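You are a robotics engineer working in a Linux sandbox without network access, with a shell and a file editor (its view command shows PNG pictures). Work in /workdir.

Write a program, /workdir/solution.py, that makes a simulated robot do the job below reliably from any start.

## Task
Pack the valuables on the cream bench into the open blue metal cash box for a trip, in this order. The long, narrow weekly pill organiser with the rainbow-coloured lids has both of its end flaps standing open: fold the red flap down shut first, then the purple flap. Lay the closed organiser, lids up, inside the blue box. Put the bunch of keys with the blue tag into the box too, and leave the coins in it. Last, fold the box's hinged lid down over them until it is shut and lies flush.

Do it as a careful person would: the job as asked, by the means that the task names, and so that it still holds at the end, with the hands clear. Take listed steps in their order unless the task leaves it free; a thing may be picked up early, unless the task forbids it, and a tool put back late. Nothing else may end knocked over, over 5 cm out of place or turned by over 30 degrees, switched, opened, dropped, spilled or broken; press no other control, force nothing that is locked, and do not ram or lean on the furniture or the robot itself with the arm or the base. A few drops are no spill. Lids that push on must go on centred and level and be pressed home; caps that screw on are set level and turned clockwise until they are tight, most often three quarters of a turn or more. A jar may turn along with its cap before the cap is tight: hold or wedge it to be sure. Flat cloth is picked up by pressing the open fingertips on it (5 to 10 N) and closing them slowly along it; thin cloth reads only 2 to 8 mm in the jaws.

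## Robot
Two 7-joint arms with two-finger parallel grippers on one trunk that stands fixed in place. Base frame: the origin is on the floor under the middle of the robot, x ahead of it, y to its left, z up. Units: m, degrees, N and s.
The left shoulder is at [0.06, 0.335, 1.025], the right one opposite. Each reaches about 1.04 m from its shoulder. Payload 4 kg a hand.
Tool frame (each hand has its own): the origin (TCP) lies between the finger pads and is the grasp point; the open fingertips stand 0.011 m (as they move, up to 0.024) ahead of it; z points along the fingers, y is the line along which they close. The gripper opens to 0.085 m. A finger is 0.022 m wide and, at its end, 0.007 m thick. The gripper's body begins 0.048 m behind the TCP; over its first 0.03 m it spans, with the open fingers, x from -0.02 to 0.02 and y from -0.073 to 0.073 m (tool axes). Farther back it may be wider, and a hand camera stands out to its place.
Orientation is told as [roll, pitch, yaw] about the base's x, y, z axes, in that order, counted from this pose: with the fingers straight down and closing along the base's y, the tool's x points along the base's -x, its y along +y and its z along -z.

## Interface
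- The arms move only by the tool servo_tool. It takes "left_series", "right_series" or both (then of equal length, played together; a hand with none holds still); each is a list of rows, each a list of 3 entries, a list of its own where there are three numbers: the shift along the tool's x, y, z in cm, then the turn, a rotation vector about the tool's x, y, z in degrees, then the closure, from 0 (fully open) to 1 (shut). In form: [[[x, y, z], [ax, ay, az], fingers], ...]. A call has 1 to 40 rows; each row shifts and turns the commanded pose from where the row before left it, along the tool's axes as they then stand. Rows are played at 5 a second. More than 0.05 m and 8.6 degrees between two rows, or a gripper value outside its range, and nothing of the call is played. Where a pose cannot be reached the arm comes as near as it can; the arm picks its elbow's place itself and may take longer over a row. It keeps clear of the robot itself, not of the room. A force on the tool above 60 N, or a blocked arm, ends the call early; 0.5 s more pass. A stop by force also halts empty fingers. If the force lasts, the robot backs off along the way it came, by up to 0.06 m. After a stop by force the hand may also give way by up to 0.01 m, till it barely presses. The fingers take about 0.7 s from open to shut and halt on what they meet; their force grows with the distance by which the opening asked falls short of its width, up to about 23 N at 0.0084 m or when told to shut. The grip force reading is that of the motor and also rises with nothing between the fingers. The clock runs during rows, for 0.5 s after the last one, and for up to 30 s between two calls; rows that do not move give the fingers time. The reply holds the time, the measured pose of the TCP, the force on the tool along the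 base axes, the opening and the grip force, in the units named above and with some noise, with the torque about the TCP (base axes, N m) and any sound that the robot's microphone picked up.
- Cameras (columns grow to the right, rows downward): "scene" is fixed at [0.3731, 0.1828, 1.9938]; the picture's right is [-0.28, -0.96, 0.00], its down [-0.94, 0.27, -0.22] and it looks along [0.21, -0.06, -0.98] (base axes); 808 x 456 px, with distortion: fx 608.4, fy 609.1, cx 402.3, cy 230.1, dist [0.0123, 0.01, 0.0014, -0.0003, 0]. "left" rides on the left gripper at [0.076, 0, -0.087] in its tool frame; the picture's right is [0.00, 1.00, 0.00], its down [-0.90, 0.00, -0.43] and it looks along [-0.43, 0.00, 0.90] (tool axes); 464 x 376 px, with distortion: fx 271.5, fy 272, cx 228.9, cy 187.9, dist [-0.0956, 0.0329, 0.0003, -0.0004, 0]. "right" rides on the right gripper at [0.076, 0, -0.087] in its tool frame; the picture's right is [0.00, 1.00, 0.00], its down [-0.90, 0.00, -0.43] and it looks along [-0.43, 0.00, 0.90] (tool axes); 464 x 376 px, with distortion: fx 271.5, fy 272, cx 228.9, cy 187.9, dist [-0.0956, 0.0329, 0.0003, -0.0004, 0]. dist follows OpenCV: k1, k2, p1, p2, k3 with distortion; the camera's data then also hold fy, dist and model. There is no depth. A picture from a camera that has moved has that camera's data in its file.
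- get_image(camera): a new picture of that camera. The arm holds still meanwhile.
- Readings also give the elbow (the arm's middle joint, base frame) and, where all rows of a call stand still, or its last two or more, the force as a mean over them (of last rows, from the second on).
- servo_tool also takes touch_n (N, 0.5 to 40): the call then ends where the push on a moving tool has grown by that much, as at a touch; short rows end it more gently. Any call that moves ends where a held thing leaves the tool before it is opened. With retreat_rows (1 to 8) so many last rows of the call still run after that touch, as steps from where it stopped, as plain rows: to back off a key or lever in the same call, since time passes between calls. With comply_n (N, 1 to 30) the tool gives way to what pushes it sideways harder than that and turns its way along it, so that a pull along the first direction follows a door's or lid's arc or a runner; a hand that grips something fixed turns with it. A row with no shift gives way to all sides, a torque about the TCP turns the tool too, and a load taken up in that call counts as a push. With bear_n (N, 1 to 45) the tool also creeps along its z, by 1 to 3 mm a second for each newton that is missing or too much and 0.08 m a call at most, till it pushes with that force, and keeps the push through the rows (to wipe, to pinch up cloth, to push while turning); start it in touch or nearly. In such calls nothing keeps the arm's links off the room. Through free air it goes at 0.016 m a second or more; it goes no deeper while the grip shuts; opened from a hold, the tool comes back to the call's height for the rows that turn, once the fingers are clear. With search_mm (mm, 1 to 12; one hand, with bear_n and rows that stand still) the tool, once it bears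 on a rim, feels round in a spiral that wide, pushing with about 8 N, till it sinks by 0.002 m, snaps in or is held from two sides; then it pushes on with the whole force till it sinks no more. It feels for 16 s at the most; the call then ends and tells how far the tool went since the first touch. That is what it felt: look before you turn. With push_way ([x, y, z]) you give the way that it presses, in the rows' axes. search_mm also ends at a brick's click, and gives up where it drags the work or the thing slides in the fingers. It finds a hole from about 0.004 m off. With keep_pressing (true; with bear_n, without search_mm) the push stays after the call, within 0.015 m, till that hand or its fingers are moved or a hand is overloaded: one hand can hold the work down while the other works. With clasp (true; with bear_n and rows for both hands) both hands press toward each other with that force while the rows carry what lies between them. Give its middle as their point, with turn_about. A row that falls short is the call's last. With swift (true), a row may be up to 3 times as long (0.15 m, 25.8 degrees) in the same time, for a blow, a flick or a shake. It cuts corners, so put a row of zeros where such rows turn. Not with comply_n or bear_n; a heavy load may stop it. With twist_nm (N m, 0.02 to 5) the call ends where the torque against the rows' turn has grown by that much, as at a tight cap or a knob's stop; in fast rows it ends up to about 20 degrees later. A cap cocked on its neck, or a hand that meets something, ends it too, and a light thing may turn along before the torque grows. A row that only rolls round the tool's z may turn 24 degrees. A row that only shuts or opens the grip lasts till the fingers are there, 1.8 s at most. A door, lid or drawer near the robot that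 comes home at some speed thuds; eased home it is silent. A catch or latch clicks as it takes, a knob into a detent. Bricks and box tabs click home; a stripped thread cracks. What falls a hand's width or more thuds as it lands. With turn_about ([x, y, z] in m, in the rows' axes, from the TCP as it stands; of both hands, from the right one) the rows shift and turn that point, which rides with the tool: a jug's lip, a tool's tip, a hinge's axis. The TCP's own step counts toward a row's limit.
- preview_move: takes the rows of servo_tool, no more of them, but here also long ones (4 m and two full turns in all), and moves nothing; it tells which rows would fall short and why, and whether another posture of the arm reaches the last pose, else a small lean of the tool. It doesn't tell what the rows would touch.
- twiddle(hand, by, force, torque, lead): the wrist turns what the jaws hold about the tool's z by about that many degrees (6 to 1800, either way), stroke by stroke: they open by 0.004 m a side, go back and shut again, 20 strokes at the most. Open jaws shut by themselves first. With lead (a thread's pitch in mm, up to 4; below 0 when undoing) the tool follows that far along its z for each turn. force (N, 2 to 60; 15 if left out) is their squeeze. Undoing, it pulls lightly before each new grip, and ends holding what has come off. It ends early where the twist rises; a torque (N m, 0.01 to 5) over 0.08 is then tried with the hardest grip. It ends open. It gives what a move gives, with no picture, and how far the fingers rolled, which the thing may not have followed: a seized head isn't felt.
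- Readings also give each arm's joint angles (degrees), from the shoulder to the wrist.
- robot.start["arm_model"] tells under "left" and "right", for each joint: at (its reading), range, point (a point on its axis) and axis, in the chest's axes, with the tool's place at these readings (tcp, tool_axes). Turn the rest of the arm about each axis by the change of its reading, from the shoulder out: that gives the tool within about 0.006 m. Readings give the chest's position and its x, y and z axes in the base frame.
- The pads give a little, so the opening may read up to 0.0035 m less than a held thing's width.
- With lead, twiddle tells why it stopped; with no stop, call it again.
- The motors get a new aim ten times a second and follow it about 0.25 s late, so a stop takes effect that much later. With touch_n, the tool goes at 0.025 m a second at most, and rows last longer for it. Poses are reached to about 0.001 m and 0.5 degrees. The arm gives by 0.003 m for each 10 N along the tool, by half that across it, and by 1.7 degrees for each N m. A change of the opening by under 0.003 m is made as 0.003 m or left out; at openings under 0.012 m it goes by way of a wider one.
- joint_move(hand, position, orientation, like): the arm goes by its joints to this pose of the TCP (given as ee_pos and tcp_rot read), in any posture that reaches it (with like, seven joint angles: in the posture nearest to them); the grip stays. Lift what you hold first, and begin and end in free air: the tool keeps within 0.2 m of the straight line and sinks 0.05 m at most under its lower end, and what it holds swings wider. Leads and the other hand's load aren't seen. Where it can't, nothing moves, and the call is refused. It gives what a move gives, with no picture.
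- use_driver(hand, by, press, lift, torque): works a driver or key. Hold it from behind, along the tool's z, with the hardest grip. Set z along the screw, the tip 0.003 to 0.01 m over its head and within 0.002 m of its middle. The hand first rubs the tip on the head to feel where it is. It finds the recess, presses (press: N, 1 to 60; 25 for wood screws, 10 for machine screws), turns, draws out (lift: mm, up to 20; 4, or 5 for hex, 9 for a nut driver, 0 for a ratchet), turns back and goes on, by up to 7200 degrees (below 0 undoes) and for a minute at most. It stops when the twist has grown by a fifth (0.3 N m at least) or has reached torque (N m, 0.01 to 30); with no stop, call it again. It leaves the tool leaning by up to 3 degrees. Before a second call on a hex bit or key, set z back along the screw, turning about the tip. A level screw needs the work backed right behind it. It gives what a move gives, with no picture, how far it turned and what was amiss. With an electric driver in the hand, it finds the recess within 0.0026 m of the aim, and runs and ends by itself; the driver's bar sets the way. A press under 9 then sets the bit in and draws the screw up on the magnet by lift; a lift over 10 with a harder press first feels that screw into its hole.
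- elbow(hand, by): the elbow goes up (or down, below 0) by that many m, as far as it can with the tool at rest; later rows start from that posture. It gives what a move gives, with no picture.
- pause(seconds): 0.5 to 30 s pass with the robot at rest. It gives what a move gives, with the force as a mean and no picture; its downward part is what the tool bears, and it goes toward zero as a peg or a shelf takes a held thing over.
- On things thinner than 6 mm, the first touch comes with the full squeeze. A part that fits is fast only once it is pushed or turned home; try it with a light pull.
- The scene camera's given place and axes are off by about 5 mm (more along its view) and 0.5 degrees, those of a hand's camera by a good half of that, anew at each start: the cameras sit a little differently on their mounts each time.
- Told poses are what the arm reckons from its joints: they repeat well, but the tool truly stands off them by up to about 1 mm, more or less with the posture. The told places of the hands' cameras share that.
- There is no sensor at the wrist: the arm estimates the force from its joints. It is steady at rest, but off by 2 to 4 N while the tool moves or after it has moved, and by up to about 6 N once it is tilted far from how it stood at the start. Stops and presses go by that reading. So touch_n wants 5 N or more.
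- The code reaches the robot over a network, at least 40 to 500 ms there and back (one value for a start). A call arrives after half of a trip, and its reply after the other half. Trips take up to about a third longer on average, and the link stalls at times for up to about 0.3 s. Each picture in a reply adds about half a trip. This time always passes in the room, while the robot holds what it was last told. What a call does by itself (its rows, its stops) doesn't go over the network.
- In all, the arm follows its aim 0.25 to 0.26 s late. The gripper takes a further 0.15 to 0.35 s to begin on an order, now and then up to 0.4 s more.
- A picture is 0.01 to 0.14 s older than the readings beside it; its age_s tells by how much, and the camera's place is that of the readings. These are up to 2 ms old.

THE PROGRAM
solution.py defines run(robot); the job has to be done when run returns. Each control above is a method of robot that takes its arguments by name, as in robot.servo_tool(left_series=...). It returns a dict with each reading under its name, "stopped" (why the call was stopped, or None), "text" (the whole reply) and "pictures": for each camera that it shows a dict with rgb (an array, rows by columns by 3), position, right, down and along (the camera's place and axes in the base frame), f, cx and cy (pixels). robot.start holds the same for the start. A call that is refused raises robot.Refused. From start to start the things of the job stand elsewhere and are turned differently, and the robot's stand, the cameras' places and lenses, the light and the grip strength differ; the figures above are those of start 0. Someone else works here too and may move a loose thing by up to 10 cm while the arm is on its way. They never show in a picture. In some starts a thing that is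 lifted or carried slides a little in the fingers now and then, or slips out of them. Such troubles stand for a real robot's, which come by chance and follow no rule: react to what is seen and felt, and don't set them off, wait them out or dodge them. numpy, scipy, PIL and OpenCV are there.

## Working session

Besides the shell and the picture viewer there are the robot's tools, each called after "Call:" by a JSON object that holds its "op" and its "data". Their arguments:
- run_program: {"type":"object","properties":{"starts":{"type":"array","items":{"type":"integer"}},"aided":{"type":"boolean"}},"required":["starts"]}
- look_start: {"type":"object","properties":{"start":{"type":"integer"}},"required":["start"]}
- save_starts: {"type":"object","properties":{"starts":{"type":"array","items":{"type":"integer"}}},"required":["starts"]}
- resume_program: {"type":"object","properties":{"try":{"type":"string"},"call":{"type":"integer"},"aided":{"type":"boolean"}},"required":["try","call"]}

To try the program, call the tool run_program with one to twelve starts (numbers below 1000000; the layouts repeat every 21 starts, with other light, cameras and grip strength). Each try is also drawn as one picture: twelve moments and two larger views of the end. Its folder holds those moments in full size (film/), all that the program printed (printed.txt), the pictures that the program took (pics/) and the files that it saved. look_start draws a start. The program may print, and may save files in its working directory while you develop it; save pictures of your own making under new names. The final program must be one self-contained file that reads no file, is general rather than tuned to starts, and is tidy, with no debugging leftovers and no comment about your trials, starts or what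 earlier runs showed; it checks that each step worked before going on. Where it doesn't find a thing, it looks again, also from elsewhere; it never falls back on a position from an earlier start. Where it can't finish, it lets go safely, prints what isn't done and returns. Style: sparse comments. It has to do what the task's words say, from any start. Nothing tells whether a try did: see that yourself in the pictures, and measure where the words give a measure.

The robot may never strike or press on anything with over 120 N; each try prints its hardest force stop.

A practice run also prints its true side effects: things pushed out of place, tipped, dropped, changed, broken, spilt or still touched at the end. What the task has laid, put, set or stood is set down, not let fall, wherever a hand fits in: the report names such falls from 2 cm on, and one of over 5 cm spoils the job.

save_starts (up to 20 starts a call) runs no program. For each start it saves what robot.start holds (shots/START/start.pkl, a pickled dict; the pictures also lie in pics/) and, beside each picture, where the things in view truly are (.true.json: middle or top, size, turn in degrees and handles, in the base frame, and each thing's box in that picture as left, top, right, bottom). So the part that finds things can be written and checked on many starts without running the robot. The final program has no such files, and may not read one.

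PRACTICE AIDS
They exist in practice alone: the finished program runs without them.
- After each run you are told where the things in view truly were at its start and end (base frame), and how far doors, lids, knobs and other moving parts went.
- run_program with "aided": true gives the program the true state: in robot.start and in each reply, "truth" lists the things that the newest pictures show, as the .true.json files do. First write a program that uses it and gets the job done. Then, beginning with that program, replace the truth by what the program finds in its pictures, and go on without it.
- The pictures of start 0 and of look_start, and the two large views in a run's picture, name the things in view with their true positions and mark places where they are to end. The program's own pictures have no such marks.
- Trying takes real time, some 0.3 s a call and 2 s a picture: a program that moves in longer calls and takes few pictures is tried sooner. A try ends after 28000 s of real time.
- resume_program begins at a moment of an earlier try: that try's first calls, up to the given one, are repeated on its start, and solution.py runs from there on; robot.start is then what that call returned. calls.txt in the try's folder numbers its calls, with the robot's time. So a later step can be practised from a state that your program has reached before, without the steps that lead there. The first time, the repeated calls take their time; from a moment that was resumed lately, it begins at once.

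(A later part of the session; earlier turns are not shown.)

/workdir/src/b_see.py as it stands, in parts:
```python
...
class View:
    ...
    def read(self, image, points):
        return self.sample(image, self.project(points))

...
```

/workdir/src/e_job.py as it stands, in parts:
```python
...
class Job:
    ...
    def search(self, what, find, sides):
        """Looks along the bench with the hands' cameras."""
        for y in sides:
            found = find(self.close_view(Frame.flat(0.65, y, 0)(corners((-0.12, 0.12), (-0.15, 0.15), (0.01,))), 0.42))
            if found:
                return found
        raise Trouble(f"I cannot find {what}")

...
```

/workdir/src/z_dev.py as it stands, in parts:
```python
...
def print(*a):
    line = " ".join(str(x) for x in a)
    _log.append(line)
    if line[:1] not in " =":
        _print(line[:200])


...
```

```bash
cd /workdir && tail -32 runs/028_start114/calls.txt | cut -c1-150; ls runs/028_start114/film; cat base_exp.py | head -60; for d in runs/02[0-8]_start*; do [ -f $d/log.txt ] && python3 - $d <<'E'
import re,sys,numpy as np
L=open(sys.argv[1]+'/log.txt').read()
B=re.findall(r'B\[([-\d.]+), ([-\d.]+), [-\d.]+\] ([-\d.]+)',L)
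a,b=np.array(B[0],float),np.array(B[-1],float)
s=L.split('== shut_lid')
if len(s)>1 and (np.abs(a-b)>[0.0015,0.0015,0.9]).any():
    print(sys.argv[1],(b-a).round(3),re.search(r'choose: (.*?) d0',s[1]).group(1))
E
done
```

```text
83 191.6 s get_image
84 199.9 s servo_tool
85 202.3 s servo_tool
86 203.5 s servo_tool
87 206.9 s preview_move
88 214.9 s servo_tool
89 215.0 s get_image
90 219.7 s servo_tool
91 220.9 s servo_tool
92 222.6 s servo_tool
93 222.7 s preview_move
94 224.9 s servo_tool
95 225.0 s get_image
96 233.8 s servo_tool
97 233.9 s preview_move
98 239.7 s servo_tool
99 239.8 s get_image
100 242.6 s servo_tool
101 248.9 s servo_tool
102 249.5 s preview_move
103 251.9 s servo_tool
104 254.3 s servo_tool
105 255.7 s servo_tool
106 257.1 s servo_tool
107 258.5 s servo_tool
108 260.0 s servo_tool
109 261.4 s servo_tool
110 262.8 s servo_tool
111 263.8 s servo_tool
112 265.1 s servo_tool
113 270.0 s servo_tool
114 270.1 s get_image
00_0s.png
01_17s.png
02_45s.png
03_63s.png
04_80s.png
05_105s.png
06_123s.png
07_159s.png
08_177s.png
09_215s.png
10_254s.png
11_270s.png
import numpy as np, cv2, json
from scipy.spatial.transform import Rotation as Rot
R0=np.diag([-1.,1,-1])
UP=np.array([0,0,1.])
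def rz(a): return Rot.from_euler('z',a,degrees=True).as_matrix()
def rax(ax,a): return Rot.from_rotvec(np.asarray(ax,float)/np.linalg.norm(ax)*np.radians(a)).as_matrix()
def down(yaw): return rz(yaw)@R0
class B:
    def __init__(s,robot):
        s.r=robot; s.last=robot.start; s.g={'left':0.,'right':0.}; s.truth={}
        s.note(robot.start); s.cmd={h:s.pose(h) for h in s.g}
    def note(s,rep):
        s.last={**s.last,**rep}
        for t in rep.get('truth',[]) or []:
            if isinstance(t,dict):
                s.truth[t['name']]={**s.truth.get(t['name'],{}),**t}
        return rep
    def pose(s,h):
        return np.array(s.last[h+'_ee_pos']),Rot.from_euler('xyz',s.last[h+'_tcp_rot'],degrees=True).as_matrix()@R0
    def rows(s,h,way,step=0.04,turn=8,frm=None):
        p,R=s.cmd[h]; out=[]
        for w in way:
            q,Q=np.asarray(w[0],float),w[1]
            if len(w)>2: s.g[h]=w[2]
            rv=Rot.from_matrix(R.T@Q).as_rotvec()
            n=int(max(1,np.ceil(np.linalg.norm(q-p)/step),np.ceil(np.degrees(np.linalg.norm(rv))/turn)))
            d=(q-p)/n; dR=Rot.from_rotvec(rv/n).as_matrix()
            for i in range(n):
                out.append([list(map(float,R.T@d*100)),list(map(float,np.degrees(rv/n))),float(s.g[h])]); R=R@dR
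            p=q
        return out
    def go(s,h,way,step=0.04,turn=8,frm=None,say='',**kw):
        rows=s.rows(h,way,step,turn,frm)
        for i in range(0,len(rows),40):
            rep=s.note(s.r.servo_tool(**{h+'_series':rows[i:i+40]},**kw))
            if rep['stopped']: break
        p,R=s.pose(h)
        s.cmd[h]=(p,R) if rep['stopped'] or 'comply_n' in kw or 'bear_n' in kw else (np.asarray(way[-1][0],float),way[-1][1])
        if say or rep['stopped'] or 'heard' in rep: print(say,h[0],'e',np.round((p-way[-1][0])*1000,1),'F',rep[h+'_contact_force'],'w',rep[h+'_gripper_width'],rep[h+'_grasp_force'],(rep['stopped'] or '')[:90],rep.get('heard',''))
        return rep
    def pic(s,c):
        return s.note(s.r.get_image(camera=c))['pictures'][c]

def tip(w): return 0.011+np.sqrt(0.05715**2-(w/2-0.0055)**2)-0.0436
def cl(w): return 1-w/0.085
runs/020_start11 [0.001 0.001 1.   ] right [0.669, -0.067, 1.031] yaw -166 lean [-45.0, 0.0]
runs/021_start17 [-0.002  0.     0.   ] right [0.597, -0.031, 1.029] yaw 167 lean [-0.0, -0.0]
runs/021_start20 [-0.001  0.002 -1.   ] left [0.561, -0.028, 1.029] yaw 96 lean [-0.0, -0.0]
runs/026_start110 [ 0.003  0.001 -1.   ] right [0.658, -0.19, 1.032] yaw -61 lean [-30.0, 0.0]
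runs/028_start114 [-0.007 -0.018  6.   ] left [0.63, 0.011, 1.032] yaw 122 lean [-21.0, 21.0]
runs/028_start116 [-0.001 -0.001  1.   ] left [0.609, 0.022, 1.031] yaw 74 lean [-15.0, 0.0]
runs/028_start119 [ 0.  0. -1.] right [0.657, -0.188, 1.032] yaw 126 lean [-30.0, 0.0]
```

View /workdir/runs/028_start114/film.png

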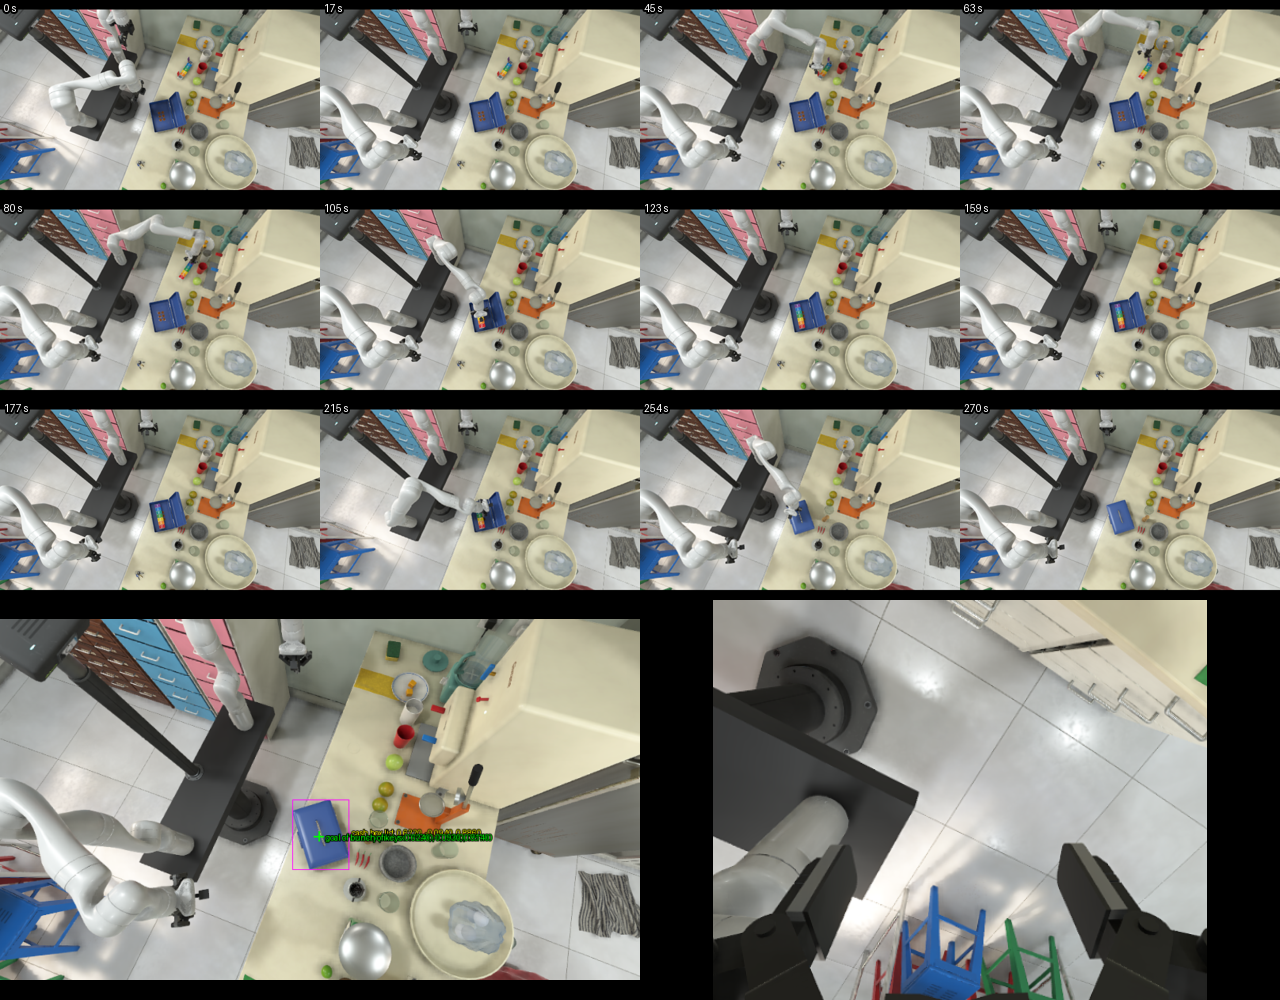

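```bash
cd /workdir && wc -l src/*.py && ls runs | tail -30
```

```text
  186 src/a_shapes.py
  424 src/b_see.py
  329 src/c_move.py
  152 src/d_plan.py
  395 src/e_job.py
  131 src/z_dev.py
 1617 total
026_start101
026_start102
026_start103
026_start104
026_start105
026_start106
026_start107
026_start109
026_start110
026_start45
026_start66
026_start87
027_start102
027_start103
027_start109
027_start16
027_start17
027_start3
028_start111
028_start112
028_start113
028_start114
028_start115
028_start116
028_start117
028_start118
028_start119
028_start120
028_start121
028_start122
```

```bash
cd /workdir && cat src/e_job.py
```

```text
REST = np.array([0.33, 0.45, 1.10])
HARDEST_PRESS = 48.0
LID_TIPPED = 62.0
AWKWARD = 2.0
ATTEMPTS = 40
SAME_TROUBLE = 5


@dataclass(frozen=True)
class Hold:
    hand: Hand
    hover: Frame
    grip: Frame
    width: float
    load: np.ndarray


class Job:
    def __init__(self, robot):
        self.robot = robot
        self.hands = [Hand(robot, side) for side in ("left", "right")]
        self.box = self.organiser = self.keys = self.clutter = self.hold = self.chosen = None
        self.surveyed = self.before_keys = None
        self.scene_error, self.slides_made = np.zeros(3), 0
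        self.standing, self.latched, self.shunned = {RED, PURPLE}, set(), []
        self.organiser_packed = self.keys_packed = self.lid_clicked = self.lid_shut = False

    def room(self, organiser=True, but_flap=None, lid=None):
        if self.box is None:
            return Room([block(Frame.flat(0, 0, 0), (0.52, -1, 0), (1.2, 1, 0.23))], None)
        blocks = wall_blocks(self.box) + [lid_block(self.box.frame, self.box.lid if lid is None else lid)]
        if self.organiser is not None:
            blocks += [flap_block(self.organiser, cell) for cell in self.standing if cell != but_flap]
            blocks += [organiser_block(self.organiser)] if organiser else []
        return Room(blocks, self.clutter)

    def resting(self, hand):
        return np.linalg.norm(hand.pose.p - REST * [1, hand.outward, 1]) < 0.03

    def ranked(self, options, stages, hands=None):
        """The best few (cost, hand, frames) among (penalty, frames); a stage is (room, balls, berth) for one frame."""
        ranked, firsts = [], [frames[0] for _, frames in options]
        for hand in (hands or self.hands) if options else ():
            costs = np.array([hand.cost(room, [frames[k] for _, frames in options], balls, berth)
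                              for k, (room, balls, berth) in enumerate(stages)])
            costs = costs.max(0) + costs.mean(0) + [penalty for penalty, _ in options]
            costs += [0.002 * angle_between(hand.aim.R, first.R) + 5 * over(-hand.outward * first.p[1], 0.05)
                      + 2 * sum(first.near(other, 0.04, 25) for other in self.shunned) for first in firsts]
            costs += 0.3 * any(other is not hand and not self.resting(other) for other in self.hands)
            ranked += [(costs[i], hand, options[i][1]) for i in np.argsort(costs)[:8] if costs[i] < BLOCKED / 2]
        return sorted(ranked, key=lambda entry: entry[0])

    def least_cost(self, options, stages):
        return min((cost for cost, _, _ in self.ranked(options, stages)), default=BLOCKED / 4)

    def choose(self, options, stages, hands=None, load=None):
        """The best hand and frames that can be got to; the other hand is moved out of the way."""
        for _, hand, frames in self.ranked(options, stages, hands):
            way = hand.way(self.room(organiser=load is None or self.organiser_packed), frames[0], load)
            if way is not None:
                for other in self.hands:
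                    if other is not hand:
                        self.park(other)
                if hand.reaches(way + frames[:2]):
                    self.chosen = frames[0]
                    return hand, frames
        raise Cramped("no hand has room for the next move")

    def park(self, hand):
        if not self.resting(hand):
            rest = Frame(REST * [1, hand.outward, 1], tool_axes(float(np.clip(hand.yaw, 110, 250))))
            if hand.aim.p[2] < BENCH + 0.3 or hand.way(self.room(), rest):
                hand.travel(self.room(), rest)
            hand.swing(rest)

    def scene(self):
        picture = self.robot.get_image(camera="scene")["pictures"]["scene"]
        return View({**picture, "position": np.asarray(picture["position"]) - self.scene_error})

    def overview(self):
        for hand in self.hands:
            self.park(hand)
        return self.scene()

    def close_view(self, points, distance, hands=None):
        room = self.room()
        hand, (vantage,) = self.choose(vantages(room, points, distance), [(room, hand_balls(OPEN), 0.04)], hands)
        hand.travel(room, vantage, opening=OPEN)
        return hand.look()

    def search(self, what, find, sides):
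        """Looks along the bench with the hands' cameras."""
        for y in sides:
            found = find(self.close_view(Frame.flat(0.65, y, 0)(corners((-0.12, 0.12), (-0.15, 0.15), (0.01,))), 0.42))
            if found:
                return found
        raise Trouble(f"I cannot find {what}")

    def survey(self):
        scene = self.overview()
        self.box = rough = find_box(scene) or self.search("the box", find_box, (0.0, -0.25, 0.25))
        organiser = find_organiser(scene)
        self.organiser = organiser and organiser.frame
        self.clutter = Clutter(scene, self.box, self.organiser)
        view = self.close_view(self.box.frame(BOX_TOPS), 0.38)
        box = fit_box(view, rough, 0.3)
        box = box if box.quality > 0.6 else find_box(view)
        if box is None:
            raise Trouble("the box is not where the scene camera showed it")
        in_scene = fit_box(scene, box)
        if in_scene.quality < 0.6 or not in_scene.frame.near(box.frame, 0.035, 4):
            raise Trouble("the box has moved")
        self.scene_error += in_scene.frame.p - box.frame.p
        self.box = box
        if box.lid > 90:
            self.locate_organiser()
        self.surveyed = scene

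    def locate_organiser(self):
        if self.organiser is None:
            self.organiser = self.search("the organiser", find_organiser, (0.4, 0.15, -0.1, -0.4)).frame
        view = self.close_view(self.organiser(ORGANISER_TOPS), 0.28)
        sighting = find_organiser(view, BENCH + COIN_TOP * self.in_box(self.organiser.p))
        quality = sighting.quality if sighting else 0.0
        if quality < 0.88 and self.in_box(self.organiser.p, 0.12):
            propped = find_propped_organiser(view)
            if propped and propped.frame.p[2] > BENCH + 0.015 and propped.quality > quality + 0.08:
                sighting = propped
        if sighting is None:
            raise Trouble("the organiser is not where it was first seen")
        self.note_organiser(view, sighting.frame)

    def in_box(self, points, margin=0.0):
        return bool((np.abs(self.box.frame.local(points)[..., :2]) < BOX_HALF + margin).all())

    def note_organiser(self, view, frame):
        self.organiser = frame
        for cell in (RED, PURPLE):
            stands = flap_stands(view, frame, cell)
            if stands:
                self.standing.add(cell)
                self.latched.discard(cell)
            elif stands is not None:
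                self.standing.discard(cell)
        footprint = frame(corners((-0.1, 0.1), (-0.018, 0.018), (0.0,)))
        self.organiser_packed = self.in_box(footprint) and footprint[:, 2].max() < BENCH + 0.02

    def confirm_organiser(self, hand):
        """Looks once more from just above; returns the small correction that a planned move needs."""
        planned, propped = self.organiser, self.organiser.p[2] > BENCH + 0.015
        sighting = fit_organiser(hand.look(), planned, freedom=PROPPED if propped else LYING)
        if sighting.quality < 0.55 or not sighting.frame.near(planned, 0.012, 10 if propped else 5):
            raise Trouble("the organiser has moved")
        self.organiser = sighting.frame
        return sighting.frame @ planned.inverse()

    def confirm_box(self):
        if box_has_moved(self.scene(), self.surveyed, self.box):
            raise Trouble("the box has moved")

    def fold_flap(self, cell):
        shut, whole, rest = hand_balls(0.0), self.room(), self.room(organiser=False, but_flap=cell)
        options = with_view(flap_folds(self.organiser, cell), whole, self.organiser(LID_TOPS), 2.0)
        hand, frames = self.choose(options, [(whole, shut, 0.02), (whole, shut, 0.0)] + [(rest, shut, 0.02)] * 5)
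        hand.travel(whole, frames[0], opening=0.0)
        correction = self.confirm_organiser(hand)
        frames = [correction @ frame for frame in frames]
        hand.clicked = False
        if hand.feel(frames[:2], 9) or hand.feel(frames[2:], 9) and not hand.aim.near(frames[-1], 0.008, 5):
            raise Trouble("the fingers met something on their way round the flap")
        height = hand.press(HARDEST_PRESS, self.organiser(FLAP_HINGE)[2])
        self.standing.discard(cell)
        hand.move([backed(hand.aim, 0.06)], 0.02)
        if not hand.clicked and not -0.007 < height < 0.001:
            raise Trouble("the flap neither clicked nor lies flush")
        self.latched.add(cell)

    def take(self, hold):
        hand, grip = hold.hand, hold.grip
        if hand.feel([hold.hover, grip], 8) and not hand.aim.near(grip, 0.002, 5):
            raise Trouble("the fingers met something on their way down")
        self.hold = hold
        hand.jaws(0.0)
        if abs(hand.width - hold.width) > 0.006:
            raise Trouble("the fingers did not close on it")
        hand.move([grip.shifted(0.025 * UP)], 0.01)
        self.check_hold()

    def check_hold(self):
        if self.hold.hand.width < self.hold.width - 0.015:
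            raise Slipped("it slipped from the fingers")

    def set_down(self, laid, opening, leeway):
        """Lowers what is held until it rests, lets go and rises clear."""
        hand = self.hold.hand
        rests = hand.feel([laid.shifted(-0.015 * UP)], 5, 0.004)
        if not rests or hand.aim.p[2] > laid.p[2] + leeway:
            raise Trouble("it did not come to rest where it should")
        self.check_hold()
        hand.jaws(opening)
        self.hold = None
        hand.move([laid.shifted(RISE * UP)], 0.015)

    def plan_slides(self, room, outline, spot, grip_cost):
        """Options and stages for sliding a thing, rated by `grip_cost(shift)` where it would end."""
        ways = [(grip_cost(way) + 3 * np.linalg.norm(way) + 20 * over(0.08, room.spare(outline + way)), way)
                for way in slide_ways(room, outline)]
        return slides(spot, sorted(ways, key=lambda way: way[0])[:8]), [(room, hand_balls(0.0), 0.012)] * 3

    def slide(self, options, stages):
        """Draws a thing that is awkward to grip to a better place, with the fingertips on its top."""
        hand, (hover, on, end) = self.choose(options, stages)
        hand.travel(self.room(), hover, opening=0.0)
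        hand.feel([hover, on, on.shifted(-0.008 * UP)], 5)
        pressed = (hand.aim.p[2] - on.p[2] - 0.004) * UP
        hand.move([on.shifted(pressed)])
        hand.move([end.shifted(pressed)], 0.004)
        hand.move([backed(end, 0.06)], 0.015)
        self.surveyed, self.slides_made = None, self.slides_made + 1

    def choose_carry(self, room, stages):
        """Straight into the box if one hand can do that, else to a place on the bench from which one can."""
        def carries(beds):
            return with_view(organiser_carries(self.organiser, beds), room, self.organiser(LID_TOPS), 1.0)

        def onward(bed):
            return any(cost < 4 for cost, _, _ in self.ranked(organiser_carries(bed, in_box), stages))

        in_box = organiser_beds(self.box.frame)
        try:
            return self.choose(carries(in_box), stages)
        except Cramped:
            spots = bench_beds(room, self.box.frame, search_keys(self.surveyed, self.box, self.clutter))
            spots = list(itertools.islice(filter(onward, spots[:120]), 8))
            return self.choose(carries(spots + [spot @ Frame.flat(0, 0, 180, 0) for spot in spots]), stages)

    def pack_organiser(self):
        free = self.room(organiser=False)
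        taking, leaving = [(free, hand_balls(0.07), 0.02)] * 2, [(free, hand_balls(0.056), 0.012)] * 2
        try:
            hand, (hover, grip, above, laid) = self.choose_carry(free, taking + leaving)
        except Cramped:
            beds, top = organiser_beds(self.box.frame), self.organiser((0.0, 0.0, FLAP_HINGE[2]))
            return self.slide(*self.plan_slides(free, self.organiser(ORGANISER_TOPS), top, lambda way: self.least_cost(
                organiser_carries(self.organiser.shifted(way), beds), taking + leaving)))
        held = grip.inverse() @ self.organiser
        bed, load = laid @ held, carried(ORGANISER_BALLS, held)
        hand.travel(self.room(), hover, opening=0.07)
        correction = self.confirm_organiser(hand)
        self.take(Hold(hand, correction @ hover, correction @ grip, ORGANISER_GRIP, load))
        for _ in range(3):
            hand.travel(free, above, load)
            self.check_hold()
            self.confirm_box()
            seen = fit_organiser(hand.look(), hand.pose @ held, range(7), PROPPED)
            if seen.quality < 0.55:
                raise Trouble("the organiser has slid in the fingers")
            if seen.frame.near(hand.pose @ held, 0.005, 3):
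                break
            held = hand.pose.inverse() @ seen.frame
            load = carried(ORGANISER_BALLS, held)
            _, (above, laid) = self.choose(corrected_layings(bed, held, laid.R), leaving, [hand], load)
        self.set_down(laid, 0.056, 0.02)
        self.organiser = bed
        view = self.close_view(bed(ORGANISER_TOPS), 0.25, [hand])
        sighting = fit_organiser(view, bed)
        if sighting.quality < 0.7:
            raise Trouble("the organiser does not lie as it was laid")
        self.note_organiser(view, sighting.frame)

    def locate_keys(self, view):
        for guess in search_keys(view, self.box, self.clutter) + ([self.keys] if self.keys else []):
            keys = find_keys(self.close_view(guess(KEY_TOPS), 0.24), self.box, guess.p)
            if keys:
                return keys.frame
        self.keys = None
        return None

    def keys_in_box(self, hands=None):
        floor = self.box.frame(corners((-0.07, 0.07), (0.01, 0.07), (0.01,)))
        return find_keys_in_box(self.close_view(floor, 0.25, hands), self.box, self.organiser) is not None

    def pack_keys(self):
        scene = self.overview()
        keys = self.locate_keys(scene)
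        if keys is None and self.before_keys and (self.keys_in_box() or new_in_box(scene, self.before_keys, self.box)):
            self.keys_packed = True
            return
        self.keys = keys = keys or self.search("the keys", self.locate_keys, (-0.45, -0.2, 0.1, 0.4))
        room = self.room()
        stages = [(room, hand_balls(OPEN), 0.012)] * 2
        cost = self.least_cost(key_grips(room, keys), stages)
        if cost > AWKWARD + self.slides_made:
            slide = self.plan_slides(room, keys(KEY_TOPS), keys((-0.007, 0.0, 0.006)),
                                     lambda way: self.least_cost(key_grips(room, keys.shifted(way)), stages))
            if self.least_cost(*slide) < cost:
                return self.slide(*slide)
        hand, (hover, grip) = self.choose(key_grips(room, keys), stages)
        held = grip.inverse() @ keys
        hand.travel(room, hover, opening=OPEN)
        seen = find_keys(hand.look(), self.box, keys.p)
        if seen is None or not seen.frame.near(keys, 0.009, 10):
            raise Trouble("the keys have moved")
        correction = keys.halfway(seen.frame) @ keys.inverse()
        load = carried(KEY_BALLS, held)
        self.take(Hold(hand, correction @ hover, correction @ grip, KEYS_LENGTH, load))
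        self.before_keys = scene
        _, (above, laid) = self.choose(key_beds(room, self.box.frame, held), stages, [hand], load)
        hand.travel(room, above, load)
        self.check_hold()
        self.confirm_box()
        self.set_down(laid, OPEN, 0.015)
        if not self.keys_in_box([hand]):
            raise Trouble("I do not see the keys in the box")
        self.keys_packed = True

    def shut_lid(self):
        shut = hand_balls(0.0)
        if self.box.lid > 80:
            stages = [(self.room(), shut, 0.012)] * 2
            stages += [(self.room(lid=angle), WRIST_BALLS, 0.02) for angle in (90, LID_TIPPED)]
            hand, frames = self.choose(lid_pushes(self.box.frame), stages)
            hand.travel(self.room(), frames[0], opening=0.0)
            self.confirm_box()
            hand.clicked = False
            if hand.feel(frames[1:2], 9) or hand.feel(frames[2:], 25):
                raise Trouble("the lid does not give way")
            self.lid_clicked = hand.clicked
            self.box = replace(self.box, lid=0.0 if hand.clicked else LID_TIPPED)
        hand, frames = self.choose(lid_presses(self.box.frame, self.box.lid), [(self.room(lid=0.0), shut, 0.012)] * 5)
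        hand.travel(self.room(), frames[0], opening=0.0)
        hand.clicked = False
        hand.feel(frames[1:], 12)
        self.box = replace(self.box, lid=0.0)
        height = hand.press(8 if self.lid_clicked else HARDEST_PRESS, BENCH + BOX_HINGE[2] + LID_DEPTH)
        hand.move([backed(hand.aim, 0.05)], 0.02)
        if abs(height) > 0.003:
            self.lid_clicked = False
            raise Trouble("the lid does not lie flush")
        box = find_box(self.overview())
        if box is None or box.lid > 20:
            raise Trouble("the box does not look shut")
        self.lid_shut = True

    def let_go(self):
        """Sets whatever is still held down where it was taken, and frees the hand."""
        if self.hold is None:
            return
        hand, hover, grip = self.hold.hand, self.hold.hover, self.hold.grip
        hand.jaws(0.0)
        if hand.width > 0.02 and not hand.aim.near(grip, 0.01, 5):
            hand.travel(self.room(organiser=self.organiser_packed), grip.shifted(0.025 * UP), self.hold.load)
            hand.feel([grip.shifted(-0.012 * UP)], 5, 0.004)
        opening, self.hold = min(self.hold.width + 0.022, OPEN), None
        if hand.aim.near(grip, 0.03, 5):
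            hand.jaws(opening)
            hand.move([hover], 0.015)

    def steps_left(self):
        steps = [(f"shutting the {LID_COLOURS[cell]} flap", cell in self.latched, partial(self.fold_flap, cell))
                 for cell in (RED, PURPLE)]
        steps += [("laying the organiser in the box", self.organiser_packed, self.pack_organiser),
                  ("putting the keys into the box", self.keys_packed, self.pack_keys),
                  ("shutting the box", self.lid_shut, self.shut_lid)]
        return [(name, step) for name, done, step in steps if not done]


def run(robot):
    job, troubles = Job(robot), Counter()
    for _ in range(ATTEMPTS):
        if not job.steps_left() or SAME_TROUBLE in troubles.values():
            break
        name, step = job.steps_left()[0]
        try:
            if job.surveyed is None:
                job.let_go()
                job.survey()
            else:
                step()
        except (Trouble, robot.Refused) as trouble:
            print(f"While {name}: {trouble}.")
            if not isinstance(trouble, Slipped):
                troubles[name, str(trouble)] += 1
                job.shunned += [job.chosen] if job.chosen else []
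            job.surveyed = job.chosen = None
    try:
        job.let_go()
        for hand in job.hands:
            job.park(hand)
    except (Trouble, robot.Refused) as trouble:
        print(f"While clearing the hands: {trouble}.")
    left = [name for name, _ in job.steps_left()]
    print("Not done: " + "; ".join(left) + "." if left else "The box is packed and shut.")
```

```bash
cd /workdir && cat src/d_plan.py
```

```text
RED, PURPLE = 0, 6
RISE = 0.068
SIGHT = np.array([-0.267, 0.0, 0.964])
LID_TOPS = np.array([((cell - 3) * CELL, -0.004, 0.028) for cell in range(1, 6)])
ORGANISER_TOPS = corners(np.linspace(-0.11, 0.11, 5), (-0.028, 0.02), (0.028,))
KEY_TOPS = np.array([(-0.035, 0, 0.008), (0.035, 0, 0.008), (0.0, 0.028, 0.008), (0.0, -0.028, 0.008)])
BOX_TOPS = corners((-0.13, 0.13), (-0.09, 0.07), (BOX_RIM + 0.005,))


def attitudes(yaw, sizes, every=30):
    """Tool axes all round, upright and leaning, each with a small penalty for its lean."""
    return [(0.01 * np.linalg.norm(lean), tool_axes(yaw + more, lean))
            for more in range(0, 360, every) for lean in leans(sizes)]


def vantages(room, points, distance):
    target, options = points.mean(0), []
    for (_, axes), nearer in itertools.product(attitudes(0, (15, 30, 45)), (1.0, 0.85)):
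        ray = axes @ SIGHT
        options.append((3 * (1 + ray[2]) + 1 - nearer, [Frame(target - nearer * distance * ray - axes @ CAMERA, axes)]))
    return with_view(options, room, points)


def with_view(options, room, points, weight=3.0):
    missed = room.unseen([frames[0] for _, frames in options], points) if options else []
    return [(penalty + weight * share, frames) for (penalty, frames), share in zip(options, missed)]


def flap_folds(organiser, cell):
    """Hover, start behind the flap, then the arc that takes it down."""
    options = []
    flaps = [organiser @ flap_frame(cell, degrees) for degrees in (FLAP_OPEN, 95, 75, 55, 35, 12)]
    spot = np.array([0.001 * np.sign(cell - 3), -0.036, 0.0])
    for penalty, axes in attitudes(organiser.yaw, (15, 30)):
        arc = [touching(axes, flap(spot), flap.R[:, 2]) for flap in flaps]
        start = arc[0].shifted(0.02 * organiser.R[:, 1])
        askew = 0.4 * (1 - abs(axes[:, 1] @ organiser.R[:, 1]))
        options += [(2 * penalty + askew + extra, [backed(start, height), start] + arc[1:])
                    for height, extra in ((0.06, 0.0), (0.10, 0.1))]
    return options


def grips(frame, yaw, pitches, width, height):
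    """Poses with the jaws across `frame`, from either side and leant about the line they close along."""
    poses = []
    for flip, pitch in itertools.product((0, 180), pitches):
        axes = spin(yaw + flip) @ FINGERS_DOWN @ pitched(pitch)
        tips = fingertips(width) @ axes.T
        centre = np.append(-(tip_ahead(width) - height - 0.002) * axes[:2, 2], height - tips[:, 2].min())
        poses.append((abs(pitch), frame @ Frame(centre, axes)))
    return poses


def organiser_grips(organiser):
    return [(0.02 * pitch + 25 * abs(along), pose) for along in (0.0, -0.015, 0.015, -0.03, 0.03)
            for pitch, pose in grips(organiser @ Frame(np.array([along, -0.004, 0.0]), np.eye(3)), 0,
                                     range(-40, 41, 10), ORGANISER_GRIP, 0.004)]


def organiser_beds(box):
    """The two ways the organiser can lie along the box's front wall."""
    return [box @ Frame(np.array([0.0, -0.018, COIN_TOP]) + spin(yaw) @ [0, 0.004, 0], spin(yaw)) for yaw in (0, 180)]


def bench_beds(room, box, keys):
    """Free places on the bench from which the other hand could take the organiser, the likeliest first."""
    beds = [Frame.flat(room.clutter.front + x, y, yaw) for x, y, yaw in itertools.product(
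        (0.035, 0.07, 0.11, 0.15), np.arange(-0.4, 0.41, 0.04), range(0, 180, 15))]
    rated = [(bed.p[0] + abs(bed.p[1] + box.p[1]) - min(spare, 0.06), bed)
             for bed, spare in ((bed, room.spare(bed(ORGANISER_TOPS))) for bed in beds)
             if spare > 0.035 and all(np.linalg.norm(bed.p - other.p) > 0.19 for other in keys)]
    return [bed for _, bed in sorted(rated, key=lambda entry: entry[0])]


def laying(bed, held, axes):
    """Above the bed and in the bed, for a hand with these axes that holds the organiser like this."""
    middle = np.array([0.0, -0.004, 0.012])
    lowest = held(corners((-0.105, 0.105), (-0.02, 0.02), (0.0,)))
    laid = levelled(Frame(bed(middle) - axes @ held(middle), axes), lowest, bed.p[2])
    return [laid.shifted(RISE * UP), laid]


def organiser_carries(organiser, beds):
    """Hover, grip, above the bed and in the bed."""
    holds = [(penalty, grip, grip.inverse() @ organiser) for penalty, grip in organiser_grips(organiser)]
    return [(penalty, [backed(grip, 0.08), grip] + laying(bed, held, bed.R @ held.R.T))
            for penalty, grip, held in holds for bed in beds]


def corrected_layings(bed, held, axes):
    """Ways to lay an organiser that has turned in the fingers, with more or less of that turn made good."""
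    twist = twist_between(axes, bed.R @ held.R.T)
    return [(2 * (1 - share) * np.linalg.norm(twist), laying(bed, held, axes @ turned_by(share * twist)))
            for share in (0.0, 0.33, 0.67, 1.0)]


def key_grips(room, keys):
    """Hover and grip, with the jaws closing from the ring to the tip of the middle key."""
    poses = grips(keys, 90, (0, -5, 5, -10, 10, -20, 20, -30, 30), KEYS_LENGTH, -0.004)
    options = [(0.15 * pitch + extra, [backed(pose, height), pose])
               for pitch, pose in poses for height, extra in ((0.075, 0.0), (0.055, 0.2))]
    return with_view(options, room, keys(KEY_TOPS), 1.0)


def key_beds(room, box, held):
    """Above and on a free strip of the box's floor, for keys that are held like this."""
    options, lowest = [], np.vstack([fingertips(KEYS_LENGTH), held(KEY_BALLS[:, :3] * [1, 1, 0])])
    spots = box(corners((-0.04, 0.0, 0.04), (-0.041, 0.036, 0.039, 0.042), (0.0,)))
    for (penalty, axes), spot in itertools.product(attitudes(box.yaw, (6, 12, 24), 15), spots):
        laid = levelled(Frame(spot - axes @ held.p, axes), lowest, box.p[2] + COIN_TOP)
        options.append((penalty + 150 * (laid(held.p)[2] - box.p[2] - COIN_TOP), [laid.shifted(RISE * UP), laid]))
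    points = np.array([(frames[1] @ held)(KEY_BALLS[:, :3]) for _, frames in options])
    to_fillet = (BOX_HALF - 0.009 - np.abs(box.local(points)[..., :2])).min(-1)
    gaps = np.minimum(block_gaps(room.blocks, points), to_fillet).min(1) - 0.005
    return [(penalty + 200 * over(0.004, gap), frames) for (penalty, frames), gap in zip(options, gaps)]


def slide_ways(room, outline):
    """Shifts that end on the free strip and bring a thing no nearer to the box."""
    ways = [length * spin(a)[:, 0] for length in (0.06, 0.11) for a in range(0, 360, 20)]
    gap = min(block_gaps(room.blocks, outline).min(), 0.03)
    return [way for way in ways if room.spare(outline + way) > 0
            and all(block_gaps(room.blocks, outline + share * way).min() >= gap for share in np.linspace(0.2, 1, 5))]


def slides(spot, ways):
    """Hover, fingertips on a thing's top, and the end of the slide, for each (penalty, shift)."""
    poses = [(penalty, touching(axes, spot, UP)) for penalty, axes in attitudes(0, (15, 30, 45))]
    return [(cost + 2 * penalty, [backed(pose, 0.06), pose, pose.shifted(way)])
            for cost, way in ways for penalty, pose in poses]


def lid_pushes(box):
    """Hover, start behind the lid's top edge, and the level push that tips the lid over."""
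    options = []
    for (penalty, axes), along, behind in itertools.product(
            attitudes(box.yaw, (15, 30, 45)), (-0.07, -0.035, 0.0, 0.035, 0.07), (0.18, 0.20)):
        push = [touching(axes, box((along, y, 0.195)), UP) for y in (behind, 0.12, 0.04)]
        options.append((penalty + abs(along), [push[0].shifted(0.05 * UP)] + push))
    return options


def lid_presses(box, angle):
    """Hover, then the arc on the lid's top that ends just over its place when shut."""
    options = []
    lids = [box @ hinged(BOX_HINGE, degrees) for degrees in np.linspace(angle + 8, 6, 4)]
    for (penalty, axes), along in itertools.product(attitudes(box.yaw, (12, 24)), (-0.04, 0.0, 0.04)):
        arc = [touching(axes, lid((along, -0.148, LID_DEPTH)), lid.R[:, 2]) for lid in lids]
        options.append((3 * penalty + 3 * abs(along), [arc[0].shifted(0.03 * lids[0].R[:, 2])] + arc))
    return options
```

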